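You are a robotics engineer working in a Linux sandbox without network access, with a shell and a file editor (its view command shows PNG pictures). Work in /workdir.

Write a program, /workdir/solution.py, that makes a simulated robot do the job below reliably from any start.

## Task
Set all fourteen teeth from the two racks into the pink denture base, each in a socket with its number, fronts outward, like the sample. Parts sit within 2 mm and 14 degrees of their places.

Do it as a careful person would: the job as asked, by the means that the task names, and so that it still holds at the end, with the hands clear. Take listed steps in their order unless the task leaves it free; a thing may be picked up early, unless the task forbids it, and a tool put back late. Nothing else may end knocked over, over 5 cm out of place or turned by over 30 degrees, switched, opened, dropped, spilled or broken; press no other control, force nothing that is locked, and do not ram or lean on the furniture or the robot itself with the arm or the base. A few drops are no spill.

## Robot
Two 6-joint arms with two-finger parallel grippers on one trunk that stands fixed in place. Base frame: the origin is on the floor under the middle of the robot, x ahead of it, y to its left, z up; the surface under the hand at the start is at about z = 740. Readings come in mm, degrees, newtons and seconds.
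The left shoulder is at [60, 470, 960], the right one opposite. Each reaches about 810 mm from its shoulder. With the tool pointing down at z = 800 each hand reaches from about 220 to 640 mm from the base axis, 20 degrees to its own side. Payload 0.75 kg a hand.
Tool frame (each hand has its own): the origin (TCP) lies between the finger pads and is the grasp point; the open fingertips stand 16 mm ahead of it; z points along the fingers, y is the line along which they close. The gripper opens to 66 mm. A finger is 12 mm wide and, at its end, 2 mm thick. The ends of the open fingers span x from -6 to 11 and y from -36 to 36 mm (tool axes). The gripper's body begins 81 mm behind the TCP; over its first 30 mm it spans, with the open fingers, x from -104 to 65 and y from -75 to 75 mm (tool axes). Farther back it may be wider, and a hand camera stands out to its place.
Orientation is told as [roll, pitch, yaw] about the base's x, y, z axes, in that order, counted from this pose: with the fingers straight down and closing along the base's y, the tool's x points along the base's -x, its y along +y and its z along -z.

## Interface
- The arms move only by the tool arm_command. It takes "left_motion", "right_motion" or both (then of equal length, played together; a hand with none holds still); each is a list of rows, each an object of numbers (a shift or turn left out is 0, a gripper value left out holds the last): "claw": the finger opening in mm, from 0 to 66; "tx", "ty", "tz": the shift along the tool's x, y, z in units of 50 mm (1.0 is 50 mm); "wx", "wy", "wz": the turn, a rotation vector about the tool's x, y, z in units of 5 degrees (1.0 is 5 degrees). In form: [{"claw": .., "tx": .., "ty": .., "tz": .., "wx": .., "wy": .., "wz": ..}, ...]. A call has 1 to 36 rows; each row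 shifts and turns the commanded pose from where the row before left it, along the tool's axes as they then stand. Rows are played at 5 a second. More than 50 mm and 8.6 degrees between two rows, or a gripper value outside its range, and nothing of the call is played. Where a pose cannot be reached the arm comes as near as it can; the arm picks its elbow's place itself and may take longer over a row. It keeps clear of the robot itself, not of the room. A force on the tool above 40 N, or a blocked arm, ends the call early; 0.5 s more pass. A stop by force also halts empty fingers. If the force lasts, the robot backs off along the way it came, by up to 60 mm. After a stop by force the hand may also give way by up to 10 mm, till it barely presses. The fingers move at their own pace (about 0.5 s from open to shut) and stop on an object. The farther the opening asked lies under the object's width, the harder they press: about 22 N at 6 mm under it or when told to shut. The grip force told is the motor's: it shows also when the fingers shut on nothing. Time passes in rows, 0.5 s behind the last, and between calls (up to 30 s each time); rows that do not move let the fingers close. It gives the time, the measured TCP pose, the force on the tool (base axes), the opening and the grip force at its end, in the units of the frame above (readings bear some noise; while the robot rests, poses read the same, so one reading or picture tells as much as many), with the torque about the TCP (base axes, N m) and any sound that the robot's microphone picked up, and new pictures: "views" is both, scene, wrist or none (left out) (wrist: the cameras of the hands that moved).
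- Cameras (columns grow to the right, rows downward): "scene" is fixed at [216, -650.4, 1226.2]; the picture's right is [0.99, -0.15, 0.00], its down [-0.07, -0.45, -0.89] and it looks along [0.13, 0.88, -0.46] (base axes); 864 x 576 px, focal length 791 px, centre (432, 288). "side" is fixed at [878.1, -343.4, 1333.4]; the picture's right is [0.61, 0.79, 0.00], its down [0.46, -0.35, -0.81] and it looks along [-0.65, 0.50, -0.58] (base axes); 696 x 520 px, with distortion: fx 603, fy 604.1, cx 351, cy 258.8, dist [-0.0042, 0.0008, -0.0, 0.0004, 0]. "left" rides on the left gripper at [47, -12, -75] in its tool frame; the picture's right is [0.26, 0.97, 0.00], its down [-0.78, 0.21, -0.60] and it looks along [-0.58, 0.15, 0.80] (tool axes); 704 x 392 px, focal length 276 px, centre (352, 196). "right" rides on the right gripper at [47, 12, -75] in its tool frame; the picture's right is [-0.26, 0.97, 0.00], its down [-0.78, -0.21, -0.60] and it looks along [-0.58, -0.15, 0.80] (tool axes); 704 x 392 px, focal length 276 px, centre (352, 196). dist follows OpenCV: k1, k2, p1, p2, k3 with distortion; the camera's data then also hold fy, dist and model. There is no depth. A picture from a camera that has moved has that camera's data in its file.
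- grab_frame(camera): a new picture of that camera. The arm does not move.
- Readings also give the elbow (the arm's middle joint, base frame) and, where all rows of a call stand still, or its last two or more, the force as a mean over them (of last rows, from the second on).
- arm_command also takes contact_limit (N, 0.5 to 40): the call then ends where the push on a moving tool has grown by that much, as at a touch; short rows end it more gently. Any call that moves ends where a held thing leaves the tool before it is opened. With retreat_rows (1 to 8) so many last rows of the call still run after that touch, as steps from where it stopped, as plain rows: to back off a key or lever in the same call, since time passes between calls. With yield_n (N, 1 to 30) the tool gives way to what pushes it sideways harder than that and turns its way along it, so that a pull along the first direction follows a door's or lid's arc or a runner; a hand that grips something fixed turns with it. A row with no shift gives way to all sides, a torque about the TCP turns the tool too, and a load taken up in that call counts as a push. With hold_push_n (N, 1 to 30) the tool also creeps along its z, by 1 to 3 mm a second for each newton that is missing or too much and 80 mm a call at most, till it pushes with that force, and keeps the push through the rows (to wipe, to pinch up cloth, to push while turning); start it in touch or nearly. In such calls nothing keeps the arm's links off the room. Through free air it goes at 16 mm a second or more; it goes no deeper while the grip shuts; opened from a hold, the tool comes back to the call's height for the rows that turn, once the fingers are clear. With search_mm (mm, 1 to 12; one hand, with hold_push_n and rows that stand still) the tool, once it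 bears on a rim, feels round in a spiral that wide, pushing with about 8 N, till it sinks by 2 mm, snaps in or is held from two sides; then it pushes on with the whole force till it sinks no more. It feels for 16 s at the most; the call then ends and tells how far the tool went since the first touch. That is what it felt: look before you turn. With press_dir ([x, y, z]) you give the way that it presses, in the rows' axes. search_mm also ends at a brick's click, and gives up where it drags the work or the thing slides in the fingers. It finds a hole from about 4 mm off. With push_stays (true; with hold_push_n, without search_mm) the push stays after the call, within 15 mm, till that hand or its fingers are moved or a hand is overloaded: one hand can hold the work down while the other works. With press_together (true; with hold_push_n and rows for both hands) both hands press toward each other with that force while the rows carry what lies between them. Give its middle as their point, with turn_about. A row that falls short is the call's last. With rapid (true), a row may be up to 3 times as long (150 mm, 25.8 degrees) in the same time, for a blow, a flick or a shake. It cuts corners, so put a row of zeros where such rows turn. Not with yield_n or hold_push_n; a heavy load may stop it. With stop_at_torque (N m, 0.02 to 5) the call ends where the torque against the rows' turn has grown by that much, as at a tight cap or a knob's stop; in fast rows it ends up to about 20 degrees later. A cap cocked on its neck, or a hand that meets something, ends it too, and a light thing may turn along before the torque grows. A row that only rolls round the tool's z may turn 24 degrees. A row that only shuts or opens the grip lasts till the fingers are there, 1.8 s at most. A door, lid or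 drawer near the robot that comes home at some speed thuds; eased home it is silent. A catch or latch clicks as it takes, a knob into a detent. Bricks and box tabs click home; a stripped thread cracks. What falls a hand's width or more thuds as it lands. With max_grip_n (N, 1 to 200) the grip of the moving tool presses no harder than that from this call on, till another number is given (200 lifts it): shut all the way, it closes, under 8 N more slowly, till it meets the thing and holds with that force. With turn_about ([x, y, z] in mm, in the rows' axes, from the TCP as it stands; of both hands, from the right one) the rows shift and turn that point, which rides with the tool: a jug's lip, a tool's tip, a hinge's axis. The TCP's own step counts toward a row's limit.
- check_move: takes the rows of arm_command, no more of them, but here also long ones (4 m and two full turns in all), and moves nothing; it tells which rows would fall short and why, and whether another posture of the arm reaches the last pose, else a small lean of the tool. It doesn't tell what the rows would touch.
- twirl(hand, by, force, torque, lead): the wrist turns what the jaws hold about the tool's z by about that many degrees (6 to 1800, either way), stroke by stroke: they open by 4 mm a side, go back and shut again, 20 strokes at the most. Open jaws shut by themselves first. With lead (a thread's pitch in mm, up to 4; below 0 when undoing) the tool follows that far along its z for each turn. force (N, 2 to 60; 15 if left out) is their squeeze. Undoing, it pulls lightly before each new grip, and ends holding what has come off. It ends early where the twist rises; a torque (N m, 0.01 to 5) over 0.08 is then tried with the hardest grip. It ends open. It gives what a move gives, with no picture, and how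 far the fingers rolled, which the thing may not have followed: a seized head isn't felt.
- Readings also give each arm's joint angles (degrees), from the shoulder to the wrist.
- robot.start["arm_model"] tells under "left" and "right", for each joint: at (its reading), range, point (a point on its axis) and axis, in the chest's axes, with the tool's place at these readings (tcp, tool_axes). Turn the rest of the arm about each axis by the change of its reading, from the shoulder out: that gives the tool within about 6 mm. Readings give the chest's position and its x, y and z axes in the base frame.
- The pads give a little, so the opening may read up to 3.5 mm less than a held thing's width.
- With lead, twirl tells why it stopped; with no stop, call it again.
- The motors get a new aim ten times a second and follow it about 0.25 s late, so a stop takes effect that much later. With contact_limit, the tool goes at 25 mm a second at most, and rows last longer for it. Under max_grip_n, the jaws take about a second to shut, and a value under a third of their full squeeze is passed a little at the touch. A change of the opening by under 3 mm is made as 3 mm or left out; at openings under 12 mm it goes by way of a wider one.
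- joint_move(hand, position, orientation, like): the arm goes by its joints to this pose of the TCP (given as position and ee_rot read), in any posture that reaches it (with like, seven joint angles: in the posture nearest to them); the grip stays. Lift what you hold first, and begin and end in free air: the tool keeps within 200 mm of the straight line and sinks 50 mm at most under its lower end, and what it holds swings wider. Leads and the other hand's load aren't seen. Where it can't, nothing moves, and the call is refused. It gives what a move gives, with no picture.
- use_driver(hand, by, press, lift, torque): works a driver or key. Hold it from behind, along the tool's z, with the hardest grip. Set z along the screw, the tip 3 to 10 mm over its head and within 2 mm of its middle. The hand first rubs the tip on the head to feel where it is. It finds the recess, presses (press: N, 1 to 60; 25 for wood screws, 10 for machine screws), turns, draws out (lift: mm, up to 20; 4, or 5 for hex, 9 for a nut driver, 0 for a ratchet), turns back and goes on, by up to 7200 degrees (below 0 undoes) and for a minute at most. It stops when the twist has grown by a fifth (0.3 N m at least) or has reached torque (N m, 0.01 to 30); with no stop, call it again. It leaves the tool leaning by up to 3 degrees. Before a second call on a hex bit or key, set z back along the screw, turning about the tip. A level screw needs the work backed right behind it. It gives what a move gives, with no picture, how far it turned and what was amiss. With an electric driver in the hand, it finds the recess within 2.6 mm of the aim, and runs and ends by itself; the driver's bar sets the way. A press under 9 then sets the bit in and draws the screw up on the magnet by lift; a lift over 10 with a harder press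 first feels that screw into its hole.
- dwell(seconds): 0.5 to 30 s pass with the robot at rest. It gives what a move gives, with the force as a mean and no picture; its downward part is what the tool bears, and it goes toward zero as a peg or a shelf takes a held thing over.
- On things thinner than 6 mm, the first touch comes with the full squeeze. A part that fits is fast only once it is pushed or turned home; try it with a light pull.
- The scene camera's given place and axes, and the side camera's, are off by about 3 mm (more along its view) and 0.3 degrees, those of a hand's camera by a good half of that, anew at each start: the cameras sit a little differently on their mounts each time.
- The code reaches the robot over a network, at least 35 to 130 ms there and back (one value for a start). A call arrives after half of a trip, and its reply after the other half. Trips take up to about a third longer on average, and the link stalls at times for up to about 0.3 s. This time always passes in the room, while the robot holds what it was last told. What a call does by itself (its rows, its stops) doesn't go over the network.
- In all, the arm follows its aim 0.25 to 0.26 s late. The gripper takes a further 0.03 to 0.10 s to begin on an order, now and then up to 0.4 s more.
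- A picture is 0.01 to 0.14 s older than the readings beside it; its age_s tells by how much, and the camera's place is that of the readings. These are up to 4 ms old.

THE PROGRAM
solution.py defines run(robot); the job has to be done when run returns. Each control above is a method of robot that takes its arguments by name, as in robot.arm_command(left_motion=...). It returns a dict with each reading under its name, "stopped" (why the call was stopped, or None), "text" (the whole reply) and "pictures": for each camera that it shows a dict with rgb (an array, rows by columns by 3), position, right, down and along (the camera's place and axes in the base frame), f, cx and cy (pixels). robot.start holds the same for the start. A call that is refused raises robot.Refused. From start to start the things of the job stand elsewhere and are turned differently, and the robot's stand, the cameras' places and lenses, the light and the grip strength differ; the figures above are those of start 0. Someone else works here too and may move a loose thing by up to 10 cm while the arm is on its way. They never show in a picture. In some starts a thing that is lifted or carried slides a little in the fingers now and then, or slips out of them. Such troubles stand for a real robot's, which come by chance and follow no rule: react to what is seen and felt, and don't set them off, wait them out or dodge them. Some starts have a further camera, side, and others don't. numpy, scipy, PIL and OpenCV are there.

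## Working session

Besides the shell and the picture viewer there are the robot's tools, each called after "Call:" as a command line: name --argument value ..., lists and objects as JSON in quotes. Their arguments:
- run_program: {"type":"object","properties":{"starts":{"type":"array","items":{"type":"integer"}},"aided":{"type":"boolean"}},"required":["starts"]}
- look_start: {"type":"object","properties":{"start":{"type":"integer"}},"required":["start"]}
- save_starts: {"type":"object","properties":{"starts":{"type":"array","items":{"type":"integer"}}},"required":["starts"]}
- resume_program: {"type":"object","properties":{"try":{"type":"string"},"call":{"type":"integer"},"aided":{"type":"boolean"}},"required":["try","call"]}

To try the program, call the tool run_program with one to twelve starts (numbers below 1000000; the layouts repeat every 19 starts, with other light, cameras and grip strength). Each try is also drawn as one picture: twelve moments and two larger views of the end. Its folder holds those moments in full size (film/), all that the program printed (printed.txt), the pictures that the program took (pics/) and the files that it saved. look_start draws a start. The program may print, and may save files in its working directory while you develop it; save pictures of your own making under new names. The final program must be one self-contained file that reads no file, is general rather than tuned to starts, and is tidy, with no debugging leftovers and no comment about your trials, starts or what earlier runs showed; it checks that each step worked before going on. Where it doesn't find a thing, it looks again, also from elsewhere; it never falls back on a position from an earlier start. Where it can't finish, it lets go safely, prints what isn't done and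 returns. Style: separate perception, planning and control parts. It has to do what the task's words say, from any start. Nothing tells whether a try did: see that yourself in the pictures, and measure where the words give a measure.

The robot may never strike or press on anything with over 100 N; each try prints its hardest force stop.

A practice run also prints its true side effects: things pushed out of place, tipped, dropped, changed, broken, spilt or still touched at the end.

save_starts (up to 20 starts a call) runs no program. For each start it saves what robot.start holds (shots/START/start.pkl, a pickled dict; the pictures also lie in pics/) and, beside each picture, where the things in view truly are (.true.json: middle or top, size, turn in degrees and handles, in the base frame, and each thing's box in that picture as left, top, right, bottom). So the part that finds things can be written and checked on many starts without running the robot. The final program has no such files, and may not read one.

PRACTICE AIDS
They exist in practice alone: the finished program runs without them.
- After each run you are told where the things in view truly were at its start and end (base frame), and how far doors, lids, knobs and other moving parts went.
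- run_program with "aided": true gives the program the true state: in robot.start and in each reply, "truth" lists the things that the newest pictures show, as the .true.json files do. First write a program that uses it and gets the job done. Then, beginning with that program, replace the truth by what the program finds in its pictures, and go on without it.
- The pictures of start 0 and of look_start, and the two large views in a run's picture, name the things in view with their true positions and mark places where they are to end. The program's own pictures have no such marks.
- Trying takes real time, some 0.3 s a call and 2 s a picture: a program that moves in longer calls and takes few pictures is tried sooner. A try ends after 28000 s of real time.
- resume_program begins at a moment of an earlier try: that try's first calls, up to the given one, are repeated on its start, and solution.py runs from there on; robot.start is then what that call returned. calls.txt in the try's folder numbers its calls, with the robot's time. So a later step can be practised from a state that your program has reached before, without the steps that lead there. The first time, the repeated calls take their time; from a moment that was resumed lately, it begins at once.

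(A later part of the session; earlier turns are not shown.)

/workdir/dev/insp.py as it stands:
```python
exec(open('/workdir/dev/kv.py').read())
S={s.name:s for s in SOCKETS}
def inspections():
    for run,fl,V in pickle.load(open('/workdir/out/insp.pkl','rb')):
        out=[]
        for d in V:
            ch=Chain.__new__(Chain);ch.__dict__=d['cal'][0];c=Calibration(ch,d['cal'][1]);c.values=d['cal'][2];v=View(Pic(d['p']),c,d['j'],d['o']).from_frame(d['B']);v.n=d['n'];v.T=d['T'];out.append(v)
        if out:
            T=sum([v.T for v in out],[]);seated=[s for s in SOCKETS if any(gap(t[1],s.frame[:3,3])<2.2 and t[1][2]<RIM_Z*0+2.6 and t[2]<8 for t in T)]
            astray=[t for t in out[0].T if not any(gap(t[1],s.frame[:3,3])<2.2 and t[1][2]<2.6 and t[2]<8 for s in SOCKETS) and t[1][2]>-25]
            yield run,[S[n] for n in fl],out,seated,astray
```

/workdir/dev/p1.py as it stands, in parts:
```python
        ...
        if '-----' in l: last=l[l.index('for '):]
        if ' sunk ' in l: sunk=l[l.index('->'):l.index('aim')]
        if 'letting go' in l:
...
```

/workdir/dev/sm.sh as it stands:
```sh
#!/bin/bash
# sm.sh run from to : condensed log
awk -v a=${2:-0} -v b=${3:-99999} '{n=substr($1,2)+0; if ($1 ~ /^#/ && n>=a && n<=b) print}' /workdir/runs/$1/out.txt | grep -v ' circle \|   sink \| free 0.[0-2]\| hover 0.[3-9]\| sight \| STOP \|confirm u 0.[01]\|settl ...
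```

View /workdir/out/a.png

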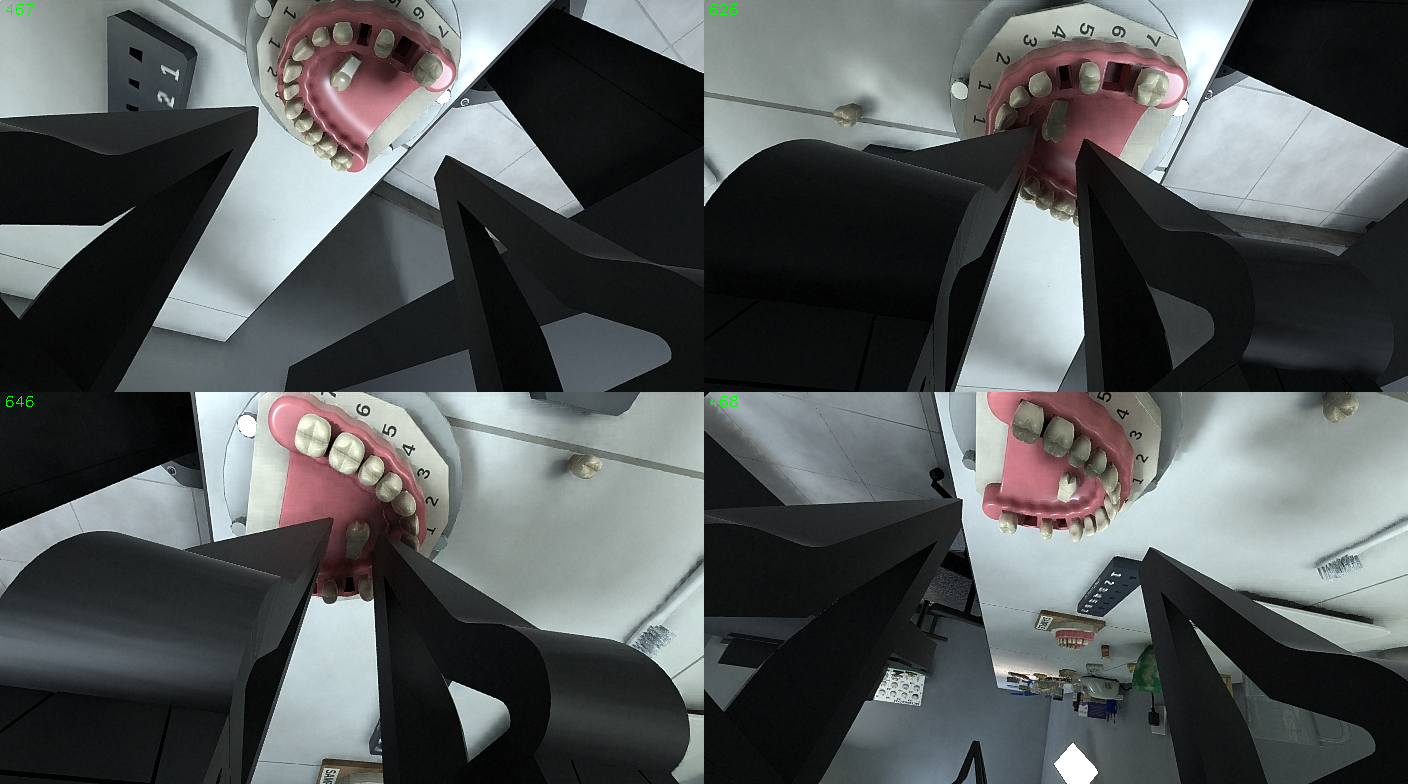

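```bash
cd /workdir; export OMP_NUM_THREADS=1; sed -i "s/sunk=l\[l.index('->'):l.index('aim')\]/sunk=l[l.index('->'):].split('aim')[0]/" dev/p1.py; python3 dev/p1.py $(ls runs | grep '^01[4-7]') 2>&1 | cut -c1-220
```

```text
014_start11 800 for 1 right left lean 22 skew 0 rolling w 5.5 -> [-0.4 -0.3 -4.5] room 3.8 3.8 4.6 drop 0.1 w+ 0.8 0.8  [7.00 -5.00 0.00] [-7.00 3.00 -1.00] 
014_start11 922 for 4 left left lean 22 skew 0  w 8.2 -> [-0.3 0.2 -4.9] room 4.8 4.8 6.9 drop 2.1 w+ 0.0 0.0  [-6.00 7.00 4.00] [6.00 -5.00 -0.00] BAD
014_start11 987 for 4 right left lean 22 skew 0  w 8.2 -> [-0.4 -0.0 -6.0] room 5.1 5.1 6.9 drop 0.3 w+ 0.0 0.0  [7.00 -8.00 -1.00] [3.00 -3.00 -1.00] BAD
014_start17 513 for 5 left left lean 28 skew 0  w 8.2 -> [-0.4 -0.5 -4.8] room 5.4 5.4 6.8 drop 4.1 w+ 2.4 5.4 STOP [-10.00 7.00 5.00] [13.00 -9.00 0.00] 
014_start17 602 for 6 right left lean 22 skew 0  w 9.8 -> [-0.1 0.1 -5.6] room 6.0 6.0 8.5 drop 1.3 w+ 0.7 0.0 STOP [-10.00 7.00 3.00] [3.00 -2.00 0.00] 
014_start3 220 for 4 right left lean 39 skew 0  w 8.2 -> [-0.7 0.3 -5.6] room 8.3 8.3 6.8 drop 2.3 w+ 2.2 -0.8 STOP [0.00 0.00 5.00] [6.00 -5.00 -0.00] 
014_start5 135 for 3 left left lean 28 skew 15  w 6.6 -> [-0.6 0.6 -5.7] room 7.8 4.4 5.0 drop -0.7 w+ 1.1 1.1  [-1.00 0.00 -2.00] [-1.00 0.00 -2.00] 
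014_start9 299 for 7 left left lean 38 skew 0  w 9.8 -> [-0.4 0.9 -5.7] room 7.0 7.0 8.8 drop 0.6 w+ 0.8 -0.2 STOP [-4.00 3.00 4.00] [-7.00 4.00 0.00] 
015_start10 102 for 7 right right lean 28 skew 15  w 10.2 -> [0.4 -0.5 -5.6] room 7.6 7.6 8.7 drop 2.7 w+ 1.7 -1.1 STOP [3.00 4.00 5.00] [-2.00 -4.00 -0.00] 
015_start10 295 for 3 right right lean 8 skew 0 rolling w 6.9 -> [0.1 -0.4 -6.3] room 6.0 6.0 5.3 drop 1.7 w+ 3.8 0.6 STOP [2.00 4.00 7.00] [-0.00 -0.00 -0.00] BAD
015_start12 127 for 2 right right lean 28 skew 0  w 5.4 -> [0.3 1.3 -6.3] room 9.2 9.2 3.8 drop -0.4 w+ -0.4 -0.4  [-6.00 -4.00 -1.00] [0.00 0.00 -1.00] BAD
015_start12 182 for 5 right right lean 39 skew 30  w 8.1 -> [-0.4 -0.5 -5.9] room 7.4 7.4 6.4 drop -0.3 w+ -0.2 -0.2  [-9.00 -8.00 4.00] [-0.00 0.00 -1.00] BAD
015_start12 256 for 3 right right lean 34 skew 0 rolling w 6.9 -> [-0.3 -0.4 -4.4] room 5.8 5.5 5.4 drop 3.0 w+ 3.7 2.8  [-3.00 -4.00 6.00] [-0.00 -3.00 -4.00] 
015_start13 192 for 5 right left lean 28 skew 0  w 8.2 -> [-0.0 0.9 -5.2] room 5.5 5.5 6.8 drop 3.0 w+ 2.1 -0.4 STOP [-2.00 4.00 6.00] [1.00 -1.00 -0.00] 
015_start13 636 for 1 right left lean 8 skew 0 rolling w 5.5 -> [-0.2 0.7 -5.5] room 5.7 5.7 4.8 drop -0.3 w+ 0.9 0.9  [-9.00 10.00 2.00] [-6.00 6.00 -1.00] 
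015_start9 318 for 7 left left lean 39 skew 1  w 9.8 -> [-0.4 0.6 -5.3] room 6.7 6.7 8.4 drop 0.8 w+ 0.9 -0.9 STOP [-13.00 8.00 4.00] [8.00 -6.00 0.00] 
016_start12 208 for 5 right right lean 28 skew 0  w 8.2 -> [0.5 -0.4 -5.5] room 8.5 8.5 6.7  drop 2.0 w+ 2.1 0.2 STOP [-2.00 -3.00 4.00] [8.00 9.00 1.00] 
016_start12 278 for 4 right right lean 34 skew 0  w 8.2 -> [0.2 -0.6 -4.1] room 6.1 6.1 6.7  drop 1.9 w+ 2.4 0.5 STOP [-4.00 -8.00 6.00] [3.00 3.00 0.00] 
016_start12 539 for 5 left right lean 39 skew 30  w 8.1 -> [-0.5 0.2 -3.1] room 3.9 3.8 6.4  drop -0.7 w+ -0.2 -0.2  [-10.00 -8.00 7.00] [-1.00 -0.00 -1.00] BAD
016_start12 615 for 5 left right lean 40 skew 7  w 8.2 -> [-0.3 -0.5 -5.4] room 6.4 6.4 7.7  drop -0.2 w+ 0.1 0.1  [-8.00 -7.00 4.00] [1.00 1.00 -3.00] BAD
016_start1901 447 for 1 left left lean 8 skew 0 rolling w 5.5 -> [-0.7 0.6 -5.5] room 6.4 6.4 4.8  drop 1.0 w+ 0.7 0.7  [-9.00 7.00 2.00] [-0.00 0.00 -2.00] BAD
016_start1901 776 for 6 right left lean 8 skew 0  w 9.8 -> [-1.0 0.7 -6.2] room 7.1 7.1 8.5  drop 2.5 w+ 1.0 0.0 STOP [0.00 -1.00 4.00] [-0.00 -1.00 -0.00] 
016_start1906 713 for 1 right left lean 8 skew 0 rolling w 5.5 -> [-0.2 1.1 -4.9] room 4.8 4.8 4.8  drop 2.2 w+ 4.1 0.8 STOP [-2.00 3.00 6.00] [-4.00 4.00 1.00] 
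016_start3 379 for 3 left left lean 39 skew 0 rolling w 6.9 -> [-0.4 0.3 -4.0] room 4.6 4.6 5.2  drop 1.0 w+ 0.8 -0.4  [0.00 -1.00 7.00] [13.00 -7.00 1.00] 
017_start20 449 for 3 left left lean 15 skew 0 rolling w 6.9 -> [-0.4 0.8 -5.6] room 6.0 6.0 5.4  drop -0.1 w+ -0.8 -0.5  [-9.00 11.00 3.00] [3.00 -3.00 1.00] BAD
017_start20 512 for 1 left left lean 15 skew 0 rolling w 5.5 -> [-0.2 0.5 -5.8] room 5.5 5.5 4.8  drop 0.2 w+ 0.9 0.9  [-9.00 6.00 4.00] [-2.00 1.00 -1.00] 
017_start20 541 for 1 right left lean 8 skew 0 rolling w 5.5 -> [-0.6 0.2 -3.7] room 3.5 3.5 4.8  drop 0.6 w+ 0.9 0.9  [1.00 -1.00 4.00] [1.00 -1.00 -1.00] 
017_start21 344 for 1 right right lean 28 skew 0 rolling w 5.5 -> [-0.4 -0.0 -5.0] room 5.2 5.2 4.8  drop -0.1 w+ 1.0 1.0  [-2.00 -1.00 4.00] [0.00 0.00 1.00] 
017_start21 370 for 2 left left lean 22 skew 0 rolling w 5.9 -> [-0.1 0.4 -5.3] room 6.1 6.1 4.8  drop -0.1 w+ 0.4 0.7  [-0.00 0.00 8.00] [4.00 -5.00 -0.00] BAD
017_start21 461 for 5 left left lean 28 skew 15  w 8.3 -> [0.0 0.7 -4.7] room 5.2 5.2 7.0  drop 1.9 w+ 0.2 0.2  [0.00 0.00 8.00] [0.00 -1.00 -1.00] BAD
017_start23 635 for 1 left right lean 22 skew 0 rolling w 5.5 -> [-0.0 -0.3 -3.9] room 4.1 4.1 4.5  drop 0.5 w+ 0.9 0.9  [-7.00 -8.00 4.00] [4.00 4.00 -0.00] 
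017_start31 349 for 4 right right lean 34 skew 0  w 8.2 -> [-0.4 -0.5 -5.4] room 8.2 8.2 7.3  drop 2.3 w+ 1.9 0.3 STOP [-6.00 -9.00 4.00] [8.00 10.00 -1.00] BAD
017_start31 468 for 3 right right lean 39 skew 0 rolling w 6.9 -> [-0.1 -0.2 -4.0] room 3.9 3.9 5.6  drop 0.3 w+ -0.7 -0.7  [-0.00 0.00 3.00] [-1.00 -1.00 -1.00] BAD
017_start31 499 for 1 right left lean 28 skew 0 rolling w 5.5 -> [-0.2 0.5 -4.5] room 5.3 5.3 4.6  drop -0.2 w+ 1.0 1.0  [-5.00 5.00 6.00] [2.00 -1.00 -1.00] 
017_start31 636 for 6 left right lean 34 skew 0  w 9.8 -> [0.1 0.0 -5.0] room 5.1 5.1 8.6  drop 3.0 w+ 0.9 0.3 STOP [-4.00 -6.00 3.00] [2.00 0.00 -1.00] 
017_start33 530 for 5 left right lean 15 skew 0  w 8.2 -> [-0.7 -0.6 -5.1] room 4.9 4.9 6.8  drop 0.4 w+ 0.0 0.0  [1.00 -0.00 3.00] [-2.00 -3.00 -0.00] BAD
017_start33 691 for 6 left right lean 8 skew 0  w 9.8 -> [0.2 0.3 -6.1] room 7.7 7.7 8.4  drop 3.5 w+ 1.2 1.2 STOP [2.00 2.00 5.00] [-0.00 -0.00 0.00] 
017_start34 218 for 2 left left lean 8 skew 0 rolling w 5.9 -> [-0.1 0.9 -4.0] room 4.0 4.0 4.6  drop 2.3 w+ 0.7 0.7  [-1.00 2.00 4.00] [7.00 -8.00 -2.00] BAD
303 drop pct [-0.50 0.60 1.60 2.20 3.40] w+ [-1.10 -0.60 0.00 0.70 2.40] stops 15.0
```

```bash
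cd /workdir; cat src/f_fit.py
```

```text
# ======================================================================================
# Perception: fitting a tooth's shape to pictures
# ======================================================================================

HOPELESS = 0.66     # where a rough fit leaves more than this unexplained, there is no tooth


def blurred(images, sigma):
    """Blur a stack of images with any number of channels."""
    return cv2.GaussianBlur(images.reshape(-1, *images.shape[2:]), (0, 0), sigma).reshape(images.shape)


def widened(masks, radius):
    return np.array([grown(mask, radius) > 0 for mask in masks])


def fill_in(images, known):
    """Spread the known pixels of a stack of images over the others."""
    weights = known[..., None].astype(np.float32)
    layers = np.concatenate([images * weights, weights], -1)
    spread = sum(share * np.array([cv2.GaussianBlur(layer, (0, 0), sigma) for layer in layers])
                 for sigma, share in ((1.0, 1.0), (2.0, 1e-2), (4.0, 1e-4), (12.0, 1e-6)))
    return np.where(known[..., None], images, spread[..., :-1] / (spread[..., -1:] + 1e-14))


def silhouettes(view, teeth):
    """A mask of what some teeth, given as (shape, pose), cover in a view."""
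    mask = np.zeros(view.rgb.shape[:2], np.uint8)
    for shape, frame in teeth:
        outline = view.project(carry(frame, shape.surface[::2]))
        if np.abs(outline).max() < 3 * view.size[0]:
            cv2.fillConvexPoly(mask, cv2.convexHull(np.round(outline * 8).astype(np.int32)), 1, shift=3)
    return mask


@dataclass
class Surroundings:
    """What may hide parts of a tooth: other teeth, as (shape, pose), and the gum of the base."""
    teeth: tuple = ()
    base: np.ndarray = None

    def pierced_by(self, match):
        """Whether a tooth's axis would run through one of the others."""
        axis = carry(match.frame, np.outer(np.arange(1, 15, 1.5), UP))
        return any(shape.lookup(carry(inverse(frame), axis))[:, 0].min() < 0 for shape, frame in self.teeth)

    def sunk(self, points, directions):
        """Whether the rays that end at some points have passed through the top of the gum."""
        if self.base is None:
            return np.zeros(len(points), bool)
        points, directions = carry(inverse(self.base), points), directions @ self.base[:3, :3]
        crossings = points - directions * points[:, 2:] / np.minimum(directions[:, 2:], -0.05)
        return (points[:, 2] < 0) & (gap(crossings[:, None], GUM_LINE).min(1) < GUM_WIDTH / 2)


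@dataclass(eq=False)
class Match:
    """A shape near an expected pose, and how badly it fits some pictures there."""
    shape: Shape
    expected: np.ndarray
    hinge: np.ndarray       # the axes, in the tooth's frame, along and about which it may be off
    spread: tuple           # by how much it may be off
    change: np.ndarray = field(default_factory=lambda: np.zeros(6))
    offsets: np.ndarray = None      # for each view, pixels by which it lies off its calibration
    cost: float = np.inf
    handicap: float = 1.0   # a factor on the cost, where this kind of tooth is not expected
    lead: float = np.inf    # how many times worse the best different match was

    @property
    def frame(self):
        return self.expected @ self.hinge @ motion(self.change) @ inverse(self.hinge)

    @property
    def middle(self):
        return carry(self.frame, (0, 0, self.shape.height / 2))

    @property
    def score(self):
        return self.cost * self.handicap

    @property
    def lies(self):
        return tilt_of(self.frame) >= 45

    def resembles(self, other, degrees):
        change = inverse(self.frame) @ other.frame
        return other.shape is self.shape and length(self.middle - other.middle) < 4 and any(
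            length(step_of(change @ turn('z', yaw))[3:]) < degrees for yaw in range(0, 360, self.shape.period))


class Patches:
    """The parts of some views round a place, to be compared with drawings of a tooth.

    A drawing is the background, filled in from around the tooth, with the shape laid over it,
    shaded by whatever light fits best.  Brightness, yellowness and redness are compared.
    """

    CHANNELS = np.array([[0.3, 0.5, 1], [0.6, 0.5, -1], [0.1, -1, 0]], np.float32)
    NOISE = np.array([0.045, 0.02, 0.04], np.float32)
    BLUR = (0.75, 1.1)      # of brightness and of colour, in pixels
    STIFFNESS = np.diag([0.1, 20, 20, 20] + [100] * 7).astype(np.float32)       # against uneven light
    DOUBT = 8.0             # the cost of being off by as much as expected

    def __init__(self, views, corners, surroundings=Surroundings(), slack=0.8):
        """corners enclose the place; other teeth are disregarded; each view may be off by slack pixels."""
        self.views, self.surroundings, self.slack = views, surroundings, slack
        outlines = np.array([view.project(corners) for view in views])
        size = np.minimum(np.ptp(outlines, axis=1).max(0).astype(int) + 10, 150)
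        starts = np.round((outlines.min(1) + outlines.max(1) - size) / 2).astype(int)
        self.pixels = starts[:, None, None] + np.indices(size).T
        self.area = size.prod()
        self.image = blurred(self.cut([view.colour for view in views]) @ self.CHANNELS, 0.5)
        hidden = self.cut([view.finger_mask | (grown(silhouettes(view, surroundings.teeth), 1) > 0) for view in views])
        self.usable = ~hidden & [np.all((own >= 0) & (own < view.size), -1) for view, own in zip(views, self.pixels)]
        smooth = blurred(self.image, 0.8)
        ratio = smooth[..., 1] / (smooth[..., 0] + 0.1)
        usual = np.median(ratio, axis=(1, 2), keepdims=True)
        marked = 0.45 * np.percentile(ratio - usual, 96, axis=(1, 2), keepdims=True)
        self.ivory = (ratio - usual > np.clip(marked, 0.04, 0.1)) & (smooth[..., 2] < 0.3 * smooth[..., 0])
        self.palest = np.stack([np.minimum(usual.ravel(), 0.05) + 0.08, np.zeros(len(views))], -1)
        self.on_gum = surroundings.base is not None and self.cut([ivory_on_gum(view.from_frame(surroundings.base)) for view in views])
        self.separate(self.ivory)

    def cut(self, images):
        cells = [np.clip(pixels, 0, view.size - 1) for view, pixels in zip(self.views, self.pixels)]
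        return np.array([image[cell[..., 1], cell[..., 0]] for image, cell in zip(images, cells)])

    def cover(self, shape, frame, offsets=None):
        """The pixels that a shape covers."""
        return self.draw(shape, frame, self.cast(shape, frame, offsets))[..., 0] > 0.5

    def outline(self, matches):
        """What some matches cover, with the ivory that adjoins it."""
        covered = np.any([self.cover(match.shape, match.frame, match.offsets) for match in matches], axis=0)
        return covered | (self.ivory & widened(covered, 2))

    def separate(self, teeth):
        """Fill in the background behind a mask, and behind all ivory on the gum."""
        self.background = fill_in(self.image, self.usable & ~widened(teeth | (self.on_gum & self.usable), 3))
        self.weights = (self.usable[..., None] / self.NOISE).astype(np.float32)

    def cast(self, shape, frame, offsets):
        """The rays that meet a shape: their pixels, directions, first and deepest points, and widths."""
        pixels = self.pixels if offsets is None else self.pixels - offsets[:, None, None]
        directions = np.vstack([view.rays(own).reshape(-1, 3) for view, own in zip(self.views, pixels)])
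        origins = np.repeat([view.camera[:3, 3] for view in self.views], self.area, axis=0)
        rays, first, deepest = shape.trace(carry(inverse(frame), origins), directions @ frame[:3, :3])
        seen = ~self.surroundings.sunk(origins[rays] + first[:, None] * directions[rays], directions[rays])
        rays, first, deepest = rays[seen], first[seen], deepest[seen]
        origins, directions = origins[rays], directions[rays]
        widths = np.array([1 / view.scale_at(frame[:3, 3]) for view in self.views])[rays // self.area]
        return rays, directions, origins + first[:, None] * directions, origins + deepest[:, None] * directions, widths

    def draw(self, shape, frame, cast):
        """Images of the terms that the shading is made of; the first is how much of a pixel is covered."""
        rays, directions, first, deepest, widths = cast
        back = inverse(frame)
        cover = np.clip(0.5 - shape.lookup(carry(back, deepest))[:, 0] / widths / 1.2, 0, 1)
        points, directions = carry(back, first), directions @ frame[:3, :3]
        values = shape.lookup(points)
        facing = np.maximum(-(values[:, 1:4] * directions).sum(1), 0.35)
        points = points + directions * np.clip(values[:, 0] / facing, -0.6, 0.3)[:, None]
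        values = shape.lookup(points)
        x, y, z = frame[:3, :3] @ unit(values[:, 1:4]).T
        shelter = np.maximum(values[:, 4] + 0.36 * values[:, 0] - 0.4, 0) * (points[:, 2] > 10)
        terms = np.zeros((self.usable.size, len(self.STIFFNESS)), np.float32)
        terms[rays] = (cover * np.array([np.ones_like(x), x, y, z, x * y, x * z, y * z, x * x - y * y, z * z - 0.3,
                                         4 * shelter, points[:, 2] / 10 - 1])).T
        return terms.reshape(*self.usable.shape, -1)

    def layers(self, terms, light):
        """The lit tooth and what it leaves of the background, each blurred as the three channels are."""
        both = np.stack([(terms @ light[:, None, :, None])[..., 0], terms[..., 0]], -1)
        sharp, soft = (blurred(both, sigma) for sigma in self.BLUR)
        tooth, cover = np.moveaxis(np.stack([sharp, soft, soft], -1), -2, 0)
        return tooth, (1 - cover) * self.background

    def illuminate(self, terms):
        """The light and tint that fit best, the misfit that is left, and each pixel's trust."""
        count = len(self.views)
        basis = blurred(terms, self.BLUR[0])
        wanted = (self.image[..., 0] - (1 - basis[..., 0]) * self.background[..., 0]).reshape(count, -1, 1)
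        basis, trust = basis.reshape(count, self.area, -1), np.ones_like(self.image)
        for _ in range(2):
            weights = trust * self.weights ** 2
            weighted = (basis * weights[..., 0].reshape(count, -1, 1)).swapaxes(1, 2)
            light = np.linalg.solve(weighted @ basis + self.STIFFNESS, weighted @ wanted)[..., 0]
            tooth, rest = self.layers(terms, light)
            tint = (weights * tooth * (self.image - rest)).sum((1, 2)) / ((weights * tooth ** 2).sum((1, 2)) + 1e-6)
            tint = np.c_[np.ones(count), np.clip(tint[:, 1:], self.palest, (0.6, 0.2))].astype(np.float32)[:, None, None]
            misfit = (tooth * tint + rest - self.image) * self.weights
            trust = 1 / (1 + misfit ** 2 / 4)
        return light, tint, misfit, trust, basis

    def slopes(self, match, free, cast, light, tint, trust, basis):
        """How the misfit changes with the free coordinates of a match, less what the light could explain."""
        def drawing(step):
            frame = replace(match, change=match.change + step).frame
            tooth, rest = self.layers(self.draw(match.shape, frame, cast), light)
            return tooth * tint + rest

        count, root, start = len(self.views), self.weights * np.sqrt(trust), drawing(0)
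        steps = np.diag([0.1] * 3 + [1.0] * 3)[free]
        columns = np.stack([(drawing(step) - start) * root / float(step.sum()) for step in steps], -1)
        columns = columns.reshape(count, self.area, 3, -1)
        basis = basis * root[..., 0].reshape(count, -1, 1)
        across = basis.swapaxes(1, 2)
        columns[:, :, 0] -= basis @ np.linalg.solve(across @ basis + self.STIFFNESS, across @ columns[:, :, 0])
        return columns.reshape(count, -1, len(free))

    def refine(self, match, rounds=6):
        """Improve a match."""
        count, free = len(self.views), np.flatnonzero(match.spread)
        scales = np.r_[np.take(match.spread, free), np.full(2 * count, self.slack)]
        x = np.r_[match.change[free], np.zeros(2 * count) if match.offsets is None else match.offsets.ravel()] / scales
        best = None
        for remaining in range(rounds, -1, -1):
            change, offsets = np.split(x * scales, [len(free)])
            match = replace(match, change=change @ np.eye(6)[free], offsets=offsets.reshape(-1, 2))
            cast = self.cast(match.shape, match.frame, match.offsets)
            light, tint, misfit, trust, basis = self.illuminate(self.draw(match.shape, match.frame, cast))
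            match.cost = float(4 * np.log1p(misfit ** 2 / 4).sum() + self.DOUBT * x @ x)
            gain = np.inf if best is None else best.cost - match.cost
            best = match if gain > 0 else best
            if not remaining or abs(gain) < 0.001 * match.cost:
                return best
            slopes = self.slopes(match, free, cast, light, tint, trust, basis)
            jacobian = np.zeros((count, slopes.shape[1], len(x)), np.float32)
            jacobian[..., :len(free)] = slopes
            for index, view in enumerate(self.views):
                across = (match.expected @ match.hinge)[:3, :3].T @ view.camera[:3, :2] / view.scale_at(match.middle)
                jacobian[index, :, len(free) + 2 * index:][:, :2] = slopes[index, :, :3] @ across
            jacobian = jacobian.reshape(-1, len(x)) * scales
            x = x - 1.2 * np.linalg.solve(jacobian.T @ jacobian + self.DOUBT * np.eye(len(x)),
                                          jacobian.T @ (misfit * np.sqrt(trust)).ravel() + self.DOUBT * x)

    def contest(self, matches, likeness=12):
        """Refine rival matches, dropping the poor and the duplicate ones; the best comes first."""
        for rounds, survivors in ((1, 20), (2, 10), (4, 6), (6, 6)):
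            ranked = sorted((self.refine(match, rounds) for match in matches),
                            key=lambda match: (self.surroundings.pierced_by(match), match.score))
            matches = []
            for match in ranked:
                if len(matches) < survivors and not any(match.resembles(other, likeness) for other in matches):
                    matches.append(match)
            self.separate(self.outline([match for match in matches[:2] if match.cost < 1.5 * matches[0].cost]))
        return matches

    def unexplained(self, match):
        """The cost of a match as a share of the cost of there being no tooth."""
        return match.cost / (4 * np.log1p(((self.background - self.image) * self.weights) ** 2 / 4).sum())


def hull(frame, margin=0.0):
    """Points that enclose any tooth in a pose."""
    ring = [carry(turn('z', yaw), (5.5 + margin, 0, 0)) for yaw in range(0, 360, 45)]
    return carry(frame, [point + z * UP for point in ring for z in (-1 - margin, 18 + margin)])


def upright(shape, foot, yaw):
    """The guess that a tooth stands, on the table if its foot is low enough."""
    if foot[2] > TABLE_Z + 7:
        return Match(shape, standing(*foot, yaw), shift(0, 0, 8), (2, 2, 2, 15, 15, 40))
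    return Match(shape, standing(*foot[:2], TABLE_Z, yaw), shift(0, 0, 8), (2, 2, 0.9, 0, 0, 40),
                 np.eye(6)[2] * np.clip(foot[2] - TABLE_Z, -3, 3))


def lying(shape, place, direction, roll=0, tilt=82):
    """The guess that a tooth lies with its crown in some direction, on the table if the place is about level with that."""
    frame = standing(*place, direction) @ turn('y', tilt) @ turn('z', roll) @ shift(0, 0, -10)
    drop = carry(frame, shape.surface)[:, 2].min() - TABLE_Z
    if not -30 < drop < 8:
        return Match(shape, frame, standing(0, 0, 10, -roll), (2, 2, 2, 25, 15, 25))
    return Match(shape, shift(0, 0, -drop) @ frame, standing(0, 0, 10, -roll), (0.7, 2, 2, 25, 5, 15))


def lying_guesses(shape, place, direction):
    """On each of its four faces; an incisor can also rest on the hollow of its back."""
    attitudes = [(roll, 82) for roll in range(0, shape.period, 90)] + [(270, 110)] * ('incisor' in shape.kind)
    return [lying(shape, place, direction + way, *attitude) for attitude in attitudes for way in (0, 180)]


def match_standing(views, place, handicaps, surroundings):
    patches = Patches(views, hull(shift(*place - 10 * UP), 4), surroundings)
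    matches = patches.contest([upright(SHAPES['premolar'], place - (SPOT_Z - TABLE_Z) * UP, 0)])
    if patches.unexplained(matches[0]) < HOPELESS:
        rough = matches[0]
        patches = Patches(views, hull(rough.frame, 1), surroundings)
        patches.separate(patches.outline([rough]))
        matches = patches.contest([replace(upright(SHAPES[kind], rough.frame[:3, 3], yaw), handicap=handicap)
                                   for kind, handicap in handicaps.items() for yaw in range(0, SHAPES[kind].period, 30)])
    return matches, patches.unexplained(matches[0])


def match_lying(views, place, handicaps, surroundings):
    """The shadow under a lying tooth makes its kind less sure, so handicaps count twice."""
    patches = Patches(views, hull(shift(*place - 8 * UP), 6), surroundings)
    matches = patches.contest([lying(SHAPES['premolar'], place, direction) for direction in range(0, 360, 30)])
    if patches.unexplained(matches[0]) < HOPELESS:
        middle, direction = carry(matches[0].frame, (0, 0, 10)), heading(matches[0].frame[:3, 2])
        matches = patches.contest([replace(guess, handicap=handicap ** 2) for kind, handicap in handicaps.items()
                                   for guess in lying_guesses(SHAPES[kind], middle, direction)])
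    return matches, patches.unexplained(matches[0])


def recognise(views, place, handicaps, surroundings):
    """The likeliest way in which a tooth stands or lies near a place, and how much that leaves unexplained.

    handicaps gives the kinds to try, each with a factor on its cost.
    """
    results = []
    for matcher in (match_standing, match_lying)[::1 if abs(place[2] - SPOT_Z) < 3 else -1]:
        results.append(matcher(views, place, handicaps, surroundings))
        if results[-1][1] < 0.2:
            break
    (best, *others), unexplained = min(results, key=lambda result: result[1])
    lead = min((other.score / best.score for other in others if not other.resembles(best, 35)), default=np.inf)
    return replace(best, lead=lead), unexplained


def look_again(view, tooth, surroundings):
    """A tooth's pose as one view shows it, if it has only shifted a little; and how well that fits."""
    patches = Patches([view], hull(tooth.frame, 3), surroundings, slack=0.01)
    match = Match(tooth.shape, tooth.frame, inverse(tooth.frame) @ shift(*tooth.middle), (2, 2, 0.01, 0, 0, 2))
    for _ in range(2):
        match = patches.refine(match)
        patches.separate(patches.outline([match]))
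    return match, patches.unexplained(match)


def fit_in_hand(view, shape, expected, spread):
    """The pose of a held tooth in the tool's frame, and how well that fits.

    spread is told about the grip: across the camera's line of sight, from finger to finger, and along it.
    """
    patches = Patches([view.from_frame(view.tool)], hull(expected, 1.5 + spread[0]), slack=0.05)
    sight = turn('y', heading((FINGERTIP - view.calibration.mount[:3, 3])[[2, 0]]))
    guess = Match(shape, expected, inverse(expected) @ shift(*GRIP_POINT) @ sight, spread)
    starts = [replace(guess, change=np.r_[0, 0, 0, 1.2 * np.multiply(way, spread[3:5]), 0])
              for way in ((0, 0), (1, 0), (-1, 0), (0, 1), (0, -1))]
    patches.separate(np.any([patches.cover(shape, start.frame) for start in starts], axis=0))
    match = patches.contest(starts, 4)[0]
    return match, patches.unexplained(match)


def find_in_hand(view, shape, expected, doubt):
    """Like fit_in_hand, for a tooth that is tilted by some degrees of doubt unless it is clearly seen to have slid."""
    firm = fit_in_hand(view, shape, expected, (0.7, 0.3, 0.25, doubt, doubt, 4))
    if firm[1] > 0.11:
        slid = fit_in_hand(view, shape, expected, (2, 0.35, 1, 8, 12, 6))
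        note('slid?', 'u %.2f %.2f' % (firm[1], slid[1]), slid[0].change)  #DEV
        return slid if slid[1] < 0.62 * firm[1] else firm
    return firm
```

```bash
cd /workdir; for r in 20 21 23 31 33 34; do echo "== $r"; grep 'TROUBLE\|STRAY\|UNSEATED\|search\|seat fit\|base again' runs/017_start$r/out.txt | cut -c1-170 | head -12; grep -c 'put down' runs/017_start$r/out.txt; grep -c ' sunk ' runs/017_start$r/out.txt; done; cat dev/j7.py dev/m11.py dev/n5.py
```

```text
== 20
#85 t279 search [448.4 96.8 804.5] ['premolar']
#132 t414 STRAY premolar [454.9 130.0 804.1] yaw -17 tilt 78 u 1.01 lead 1.04 | TRUE premola d[38.1 76.0 -56.1] yaw 95 tilt 0
#132 t414 STRAY premolar [471.9 127.7 790.1] yaw 162 tilt 87 u 0.24 lead 1.09 | TRUE premola d[21.1 78.3 -42.1] yaw 95 tilt 0
#148 t464 TROUBLE the fingers could not be brought round the premolar
#154 t478 TROUBLE the premolar is no longer where it was
#158 t485 search [469.3 133.0 799.0] ['premolar']
#287 t779 TROUBLE the molar is no longer where it was
#291 t786 search [476.5 -4.2 764.3] ['molar']
#308 t839 TROUBLE the fingers could not be brought round the molar
#457 t1105 seat fit 3 left [0.5 -0.0 1.3] tilt 2 u 0.27
4
14
== 21
#378 t772 seat fit 2 left [0.4 0.2 0.7] tilt 1 u 0.28
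#469 t932 STRAY premolar [375.7 55.9 798.4] yaw 75 tilt 89 u 0.27 lead 1.66 | TRUE premola d[2.3 2.1 -0.4] yaw 0 tilt 89
#475 t969 TROUBLE the fingers could not be brought round the premolar
#495 t999 TROUBLE the fingers could not be brought round the premolar
#515 t1028 TROUBLE the fingers could not be brought round the premolar
#521 t1041 TROUBLE the premolar is no longer where it was
#525 t1048 search [376.4 57.9 811.8] ['premolar']
#534 t1073 STRAY premolar [377.1 55.4 798.6] yaw 84 tilt 87 u 0.23 lead 1.76 | TRUE premola d[1.9 2.6 -0.6] yaw 56 tilt 87
#541 t1114 TROUBLE the fingers could not be brought round the premolar
#561 t1144 TROUBLE the fingers could not be brought round the premolar
#572 t1162 TROUBLE the premolar is no longer where it was
#576 t1169 search [376.5 55.1 801.9] ['premolar']
2
13
== 23
#424 t832 search [484.2 -6.8 804.5] ['canine']
#661 t1253 TROUBLE the left arm stopped: stopped in row 3 (left hand): the held thing left the tool; the commanded pose is now the measured one
#667 t1266 search [471.5 -29.7 821.3] ['canine']
6
18
== 31
#149 t410 TROUBLE the fingers could not be brought round the lateral incisor
#352 t732 TROUBLE the right arm stopped: stopped in row 3 (right hand): the held thing left the tool; the commanded pose is now the measured one
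#361 t754 seat fit 4 right [-0.0 0.7 0.3] tilt 15 u 0.42
#476 t983 seat fit 3 right [0.4 0.1 0.7] tilt 4 u 0.41
#639 t1255 TROUBLE the right arm stopped: stopped in row 4 (right hand): the held thing left the tool; the commanded pose is now the measured one
6
14
== 33
#95 t302 search [379.2 5.1 804.5] ['molar']
#218 t521 TROUBLE the fingers could not be brought round the canine
#538 t1040 seat fit 5 left [-0.0 -0.1 0.4] tilt 3 u 0.26
#573 t1166 TROUBLE the fingers did not close properly on the molar
#577 t1172 search [397.1 -174.3 745.5] ['molar']
#694 t1432 TROUBLE the right arm stopped: stopped in row 3 (right hand): the held thing left the tool; the commanded pose is now the measured one
4
18
== 34
#226 t504 seat fit 2 left [0.4 -0.1 0.2] tilt 2 u 0.27
1
16
exec(open('/workdir/dev/kv.py').read())
S={s.name:s for s in SOCKETS};out=[]
for run in sys.argv[1:]:
  L,K,ch=keeps(run)
  for k in K:
    if k['tag']=='inspect':
      f=[S[n] for n in k['filled']];V=[]
      for v,b in zip(k['v'],k['bases']):
          v=v();B=track_base(v,levelled(b),f)
          if B is None: print('lost',run,v.n);continue
          tb=[t for t in L[v.n]['truth'] if 'base' in t['name']]
          T=[(t['name'],carry(inverse(standing(*tb[0]['centre'][:2],RIM_Z,tb[0]['yaw'])),t['centre']),t['tilt']) for t in L[v.n]['truth'] if t['name'] in SHAPES] if tb else []
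          V.append(dict(p=dict(L[v.n]['pictures']['left' if v.calibration.chain.shoulder[1]>0 else 'right']),cal=v.calibration,j=v.joints,o=v.opening,B=B,n=v.n,T=[t for t in T if length(t[1][:2])<56]))
      out.append((run,k['filled'],V))
for o in out:
    for d in o[2]: d['cal']=(d['cal'].chain.__dict__,d['cal'].nominal_mount,d['cal'].values)
pickle.dump(out,open('/workdir/out/insp.pkl','wb'))
exec(open('/workdir/dev/insp.py').read())
note=print
t0=time.time();H=[]
for run,f,V,seated,astray in inspections():
    if not f or not V: continue
    for s in f:
        if s is f[-1] or s not in seated:
            h=[overhang(v,s,f) for v in V];ok=s in seated
            if ok: H+=h
            if not ok or max(h)>4:
                print(run,V[0].n,s.name,ok,np.round(h,1))
                if len(V)>2 or V[0].n==225:
                    t=time.time();m=unseated_tooth(V,s,f);print('    ->',None if m is None else (m.middle,tilt_of(m.frame)),astray,'%.0fs'%(time.time()-t))
    for v in V: v.forget()
print(np.percentile(H,[50,90,95,99,100]))
exec(open('/workdir/dev/insp.py').read())
def gum_mask(view):
    gum = np.zeros(view.rgb.shape[:2], np.uint8)
    pads = GUM_LINE[:, None] + carry(turn('z', np.arange(0, 360, 45)), (GUM_WIDTH / 2 - 1, 0, -0.5))
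    for part in [*np.hstack([pads[1:], pads[:-1]]), GUM_LINE[2:-2]]:
        cv2.fillConvexPoly(gum, cv2.convexHull(view.project(np.vstack([part, part - 5 * UP])).astype(np.int32)), 1)
    return gum > view.finger_mask
R=[]
for run,f,V,seated,astray in inspections():
    if astray or not V: continue
    G=[gum_mask(v) for v in V]
    for s in SOCKETS:
        if s not in f and s not in seated and not any(o in f for o in SOCKETS[max(SOCKETS.index(s)-1,0):SOCKETS.index(s)+2]): continue
        sh=[];others=crowns_in(o for o in seated if o is not s)
        for v,g in zip(V,G):
            core=morphed(cv2.MORPH_ERODE, silhouettes(v, crowns_in([s])), 2) > grown(silhouettes(v, others), 1);core&=g
            r,gr,_=v.colour[core].T+.04
            if core.sum()>=10: sh.append([np.mean(r<k*gr) for k in(1.2,1.3,1.4)]+[core.sum()])
        R.append((run,V[0].n,s.name,s in seated,np.array(sh),crown_share(V,s,seated)))
    for v in V: v.forget()
pickle.dump(R,open('out/n5.pkl','wb'))
for there in(True,False):
    S_=[r for r in R if r[3]==there];print(there,len(S_),'no info',sum(len(r[4])==0 for r in S_),'old nan',sum(np.isnan(r[5]) for r in S_))
    A=np.vstack([r[4] for r in S_ if len(r[4])]);print('single',np.percentile(A,[0,1,5,50,95,99,100],axis=0).T)
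    print('agg',np.percentile([np.average(r[4][:,:3],0,r[4][:,3]) for r in S_ if len(r[4])],[0,1,5,50,95,99,100],axis=0).T)
    print('old',np.nanpercentile([r[5] for r in S_],[0,1,5,50,95,99,100]))
```

```bash
cd /workdir; W=165 dev/sm.sh 017_start20 40 200 | grep -v 'in hand\|seats\|inspected\|letting\|gripped\|settled' | head -50; echo; W=165 dev/sm.sh 017_start23 395 445 | head -30; echo;  W=165 dev/sm.sh 017_start23 645 690 | head -24; echo; W=165 dev/sm.sh 017_start33 538 600 | head -24
```

```text
#40 rims [2.3 3.2 2.1 2.8 2.3 2.5 4.4 2.8 2.4 2.4 2.9 3.1 2.7 2.4 2.9 3.0] marks 19
#40 base [448.9 96.7 804.5] 92.69281223368596 14
#43 examined premolar [493.8 206.3 748.0] yaw 91 tilt 0 3 u 0.09 lead 2.46 dz -0.7 | premola d[-0.8 -0.3 0.0] yaw 95 tilt 0
#46 examined canine [614.1 246.8 749.8] yaw -90 tilt 0 3 u 0.10 lead 1.62 dz 0.6 | canine d[-2.1 0.2 -0.8] yaw -93 tilt 0
#49 examined central [503.3 0.6 750.0] yaw -61 tilt 0 3 u 0.08 lead 1.73 dz -0.5 | central d[-0.3 0.4 -1.0] yaw -63 tilt 0
#52 examined molar [477.6 -5.3 748.7] yaw 86 tilt 0 3 u 0.12 lead 1.60 dz 1.6 | molar d[0.4 0.3 -0.7] yaw 84 tilt 0
#57 examined premolar [471.5 -81.2 747.6] yaw 91 tilt 0 3 u 0.13 lead 1.72 dz -0.7 | premola d[-0.5 1.2 0.4] yaw -87 tilt 0
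#60 examined canine [460.1 -104.8 749.2] yaw 124 tilt 0 3 u 0.12 lead 1.60 dz -0.4 | canine d[0.9 1.8 -0.2] yaw 124 tilt 0
#63 examined lateral [486.8 -163.8 748.8] yaw 35 tilt 0 3 u 0.10 lead 2.01 dz -0.4 | lateral d[1.2 0.8 -0.8] yaw 36 tilt 0
#66 examined molar [337.3 -77.8 747.5] yaw -25 tilt 0 3 u 0.17 lead 1.36 dz -1.7 | molar d[0.7 1.8 0.5] yaw -26 tilt 0
#69 examined lateral [293.3 -50.5 747.9] yaw 106 tilt 0 3 u 0.11 lead 1.90 dz -2.1 | lateral d[0.7 1.5 0.1] yaw 110 tilt 0
#74 examined molar [319.4 22.4 747.6] yaw 166 tilt 0 3 u 0.12 lead 1.57 dz -1.8 | molar d[0.6 -0.4 0.4] yaw -15 tilt 0
#77 examined premolar [308.7 99.0 747.4] yaw 73 tilt 0 3 u 0.11 lead 2.39 dz -1.4 | premola d[0.3 -1.0 0.6] yaw -107 tilt 0
#80 examined molar [352.8 158.8 747.2] yaw 94 tilt 0 3 u 0.14 lead 1.55 dz -2.1 | molar d[0.2 -0.8 0.8] yaw -86 tilt 0
#85 examined central [292.0 -198.5 748.3] yaw -66 tilt 0 3 u 0.11 lead 1.82 dz -1.4 | central d[2.0 1.5 0.7] yaw -66 tilt 0
#85 nothing at [697.0 -273.0 750.2]
#85 base [448.4 96.8 804.5] 92.6697462018907 missing ['premolar']
#85 search [448.4 96.8 804.5] ['premolar']
#94 nothing at [441.2 163.8 750.2]
#117 nothing at [690.2 -231.6 750.2]
#118 nothing at [520.3 -394.8 750.2]
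#121 nothing at [447.6 -142.9 750.2]
#124 nothing at [558.4 -105.3 750.2]
#124 nothing at [735.2 -241.5 750.2]
#127 examined canine [459.8 -104.8 748.8] yaw 121 tilt 0 3 u 0.11 lead 1.65 dz -1.0 | canine d[1.2 1.8 0.2] yaw 124 tilt 0
#132 nothing at [459.5 78.6 750.2]
#132 STRAY premolar [454.9 130.0 804.1] yaw -17 tilt 78 u 1.01 lead 1.04 | premola d[38.1 76.0 -56.1] yaw 95 tilt 0
#132 STRAY premolar [471.9 127.7 790.1] yaw 162 tilt 87 u 0.24 lead 1.09 | premola d[21.1 78.3 -42.1] yaw 95 tilt 0
#132 ----- premolar [471.9 127.7 790.1] for 5 right left lean -0 skew 2  w 15.6
#134 confirm u 0.23 [-2.0 0.4 0.0 0.0 0.0 4.4]
#148 TROUBLE the fingers could not be brought round the premolar
#152 ----- premolar [469.9 128.1 790.1] for 5 right left lean 22 skew 2  w 15.6
#154 confirm u 0.76 [-2.1 -1.3 0.0 0.0 0.0 -0.2]
#154 TROUBLE the premolar is no longer where it was
#158 search [469.3 133.0 799.0] ['premolar']
#165 examined premolar [405.4 198.8 752.0] yaw 37 tilt 85 3 u 0.80 lead 1.03 dz 2.6 | molar d[-52.4 -40.8 -4.0] yaw -86 tilt 0
#169 examined premolar [405.4 219.5 751.7] yaw 38 tilt 82 3 u 0.73 lead 1.18 dz 3.3 | molar d[-52.4 -61.5 -3.7] yaw -86 tilt 0
#176 nothing at [405.8 112.2 750.2]
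#179 examined premolar [410.4 258.9 752.2] yaw 150 tilt 76 3 u 0.70 lead 1.13 dz 3.4 | premola d[82.6 -52.9 -4.2] yaw 95 tilt 0
#183 examined premolar [405.6 280.9 752.8] yaw -2 tilt 84 3 u 0.73 lead 1.02 dz 3.3 | premola d[87.4 -74.9 -4.8] yaw 95 tilt 0
#187 examined premolar [405.1 240.1 752.3] yaw 3 tilt 84 3 u 0.78 lead 1.05 dz 3.3 | premola d[87.9 -34.1 -4.3] yaw 95 tilt 0

#400 settled [0.1 -0.6 0.2]
#402 gripped 5.2 5.6 5.7
#403 in hand u 0.05 [0.4 -0.5 -0.5 -2.0 1.0 5.4] tip [0.7 0.5 -0.3] w 5.2 tilt 6 | canine d[-10.5 10.0 -0.3] yaw -136 tilt 6
#404 in hand u 0.06 [0.1 -0.0 -0.2 -1.1 0.6 -0.2] tip [0.2 0.1 -0.2] w 5.2 tilt 19 | canine d[-8.5 13.3 0.6] yaw -136 tilt 17
#416 sunk [0.3 0.6 4.4] -> [0.3 0.4 -4.1] room 4.0 4.0 5.2 aim [0.0 0.0 0.0]
#416 letting go [0.3 0.4 -4.1]
#421 seats 2 3 left -3.0 [('2 left', '0.70'), ('3 left', '0.00')]
#422 seats 3 3 left -4.5 [('3 left', '0.00')]
#423 seats 4 3 left -6.0 [('3 left', '0.00')]
#424 seats 5 3 left -6.0 [('3 left', '0.00')]
#424 inspected | lateral d[-7.3 11.5 -0.1] yaw -110 tilt 0
#424 search [484.2 -6.8 804.5] ['canine']
#433 examined canine [442.8 48.8 743.1] yaw -99 tilt 96 3 u 0.16 lead 1.22 dz -6.5 | canine d[-7.8 11.2 -0.1] yaw -84 tilt 98
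#434 examined canine [442.8 49.0 743.0] yaw -101 tilt 96 4 u 0.15 lead 1.29 dz -7.1 | canine d[-7.8 11.0 0.0] yaw -84 tilt 98
#434 ----- canine [442.8 49.0 743.0] for 3 left left lean 138 skew 14  w 6.6
#436 confirm u 0.23 [-2.3 -0.2 -0.0 0.0 0.0 -0.4]
#439 settled [-0.1 0.1 0.2]
#440 confirm u 0.25 [1.0 0.8 -0.0 0.0 0.0 -1.1]
#441 pinched 5.9 4.4 6.0
#441 gripped 5.9 5.4 5.4
#442 slid? u 0.11 0.11 [0.3 0.1 -0.3 -1.6 2.0 -0.8]
#442 in hand u 0.11 [0.3 0.0 -0.2 -1.4 2.0 -0.7] tip [0.0 -0.4 -0.4] w 5.9 tilt 99 | canine d[-5.7 10.4 -0.1] yaw -85 tilt 98
#442 put down [403.8 -127.8 744.2] yaw -149 tilt 96

#651 settled [-0.0 0.3 0.7]
#653 gripped 5.2 5.7 5.7
#654 in hand u 0.05 [-0.0 -0.1 0.1 0.1 0.2 -0.5] tip [-0.0 -0.2 0.0] w 5.2 tilt 1 | canine d[-10.2 11.4 -0.2] yaw 81 tilt 2
#655 slid? u 0.13 0.13 [0.5 0.2 0.4 3.2 -7.0 -4.0]
#655 in hand u 0.13 [0.2 0.1 0.5 3.6 -1.3 -3.3] tip [-0.2 -0.7 0.7] w 5.2 tilt 43 | canine d[-7.8 11.5 -2.4] yaw 22 tilt 44
#661 TROUBLE the left arm stopped:  3 (left hand): the held thing left the tool; the commanded pose is now the measured one
#667 seats 2 3 right -0.5 []
#667 inspected | lateral d[-0.3 -3.2 -0.1] yaw -43 tilt 0
#667 search [471.5 -29.7 821.3] ['canine']
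#676 examined canine [425.6 -104.8 742.7] yaw -114 tilt 80 3 u 0.15 lead 1.47 dz -7.7 | canine d[-6.6 11.8 0.3] yaw -52 tilt 84
#676 ----- canine [425.6 -104.8 742.7] for 3 right right lean 80 skew 11 rolling w 7.0
#686 pinched 6.3 4.8 8.6
#686 gripped 6.3 5.7 5.8
#687 in hand u 0.10 [-0.1 -0.2 -0.2 -6.5 -0.2 1.4] tip [-0.0 -0.2 -0.2] w 6.3 tilt 80 | canine d[-6.2 12.3 -0.4] yaw -55 tilt 83
#687 put down [401.3 -178.0 741.4] yaw -169 tilt 80

#538 seats 5 5 left -1.0 []
#538 seat fit 5 left [-0.0 -0.1 0.4] tilt 3 u 0.26
#538 inspected | premola d[6.9 -0.8 -0.1] yaw -153 tilt 0
#538 ----- molar [494.1 -41.7 744.5] for 6 left right lean 104 skew 0  w 9.0
#548 pinched 7.6 6.8 21.2
#549 gripped 7.6 7.8 7.8
#550 in hand u 0.06 [0.6 -0.0 0.0 -0.6 3.6 2.3] tip [0.1 0.3 -0.7] w 7.6 tilt 82 | molar d[8.2 -1.4 -0.5] yaw 174 tilt 78
#550 put down [390.4 -174.0 742.9] yaw 90 tilt 79
#554 down [389.1 -173.4 739.8] tilt 79.5
#559 examined molar [396.1 -175.8 744.5] yaw 87 tilt 78 3 u 0.10 lead 1.03 dz -5.2 | molar d[7.9 -1.2 0.5] yaw 87 tilt 79
#560 examined molar [396.0 -175.0 744.0] yaw -6 tilt 82 4 u 0.12 lead 1.01 dz -5.5 | molar d[8.0 -2.0 1.0] yaw 87 tilt 79
#561 examined molar [395.8 -175.3 744.0] yaw -6 tilt 82 5 u 0.12 lead 1.04 dz -5.7 | molar d[8.2 -1.7 1.0] yaw 87 tilt 79
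#562 examined molar [395.7 -175.5 743.9] yaw -6 tilt 82 6 u 0.12 lead 1.10 dz -5.6 | molar d[8.3 -1.5 1.1] yaw 87 tilt 79
#562 ----- molar [395.7 -175.5 743.9] for 6 left right lean 46 skew 3  w 9.8
#571 settled [1.1 1.3 2.1]
#573 pinched 8.2 7.6 5.4
#573 gripped 8.2 8.6 8.6
#573 TROUBLE the fingers did not close properly on the molar
#577 search [397.1 -174.3 745.5] ['molar']
#584 examined molar [395.4 -174.3 743.9] yaw -5 tilt 82 3 u 0.10 lead 1.00 dz -6.0 | molar d[8.6 -0.7 1.1] yaw 88 tilt 79
#585 examined molar [395.2 -174.3 743.9] yaw -5 tilt 82 4 u 0.11 lead 1.02 dz -6.1 | molar d[8.8 -0.7 1.1] yaw 88 tilt 79
#586 examined molar [395.1 -174.1 743.9] yaw -6 tilt 82 5 u 0.11 lead 1.03 dz -6.1 | molar d[8.9 -0.9 1.1] yaw 88 tilt 79
#587 examined molar [395.1 -174.1 744.0] yaw -5 tilt 82 6 u 0.11 lead 1.08 dz -6.1 | molar d[8.9 -0.9 1.0] yaw 88 tilt 79
#587 ----- molar [395.1 -174.1 744.0] for 6 left right lean 40 skew 2  w 9.8
```

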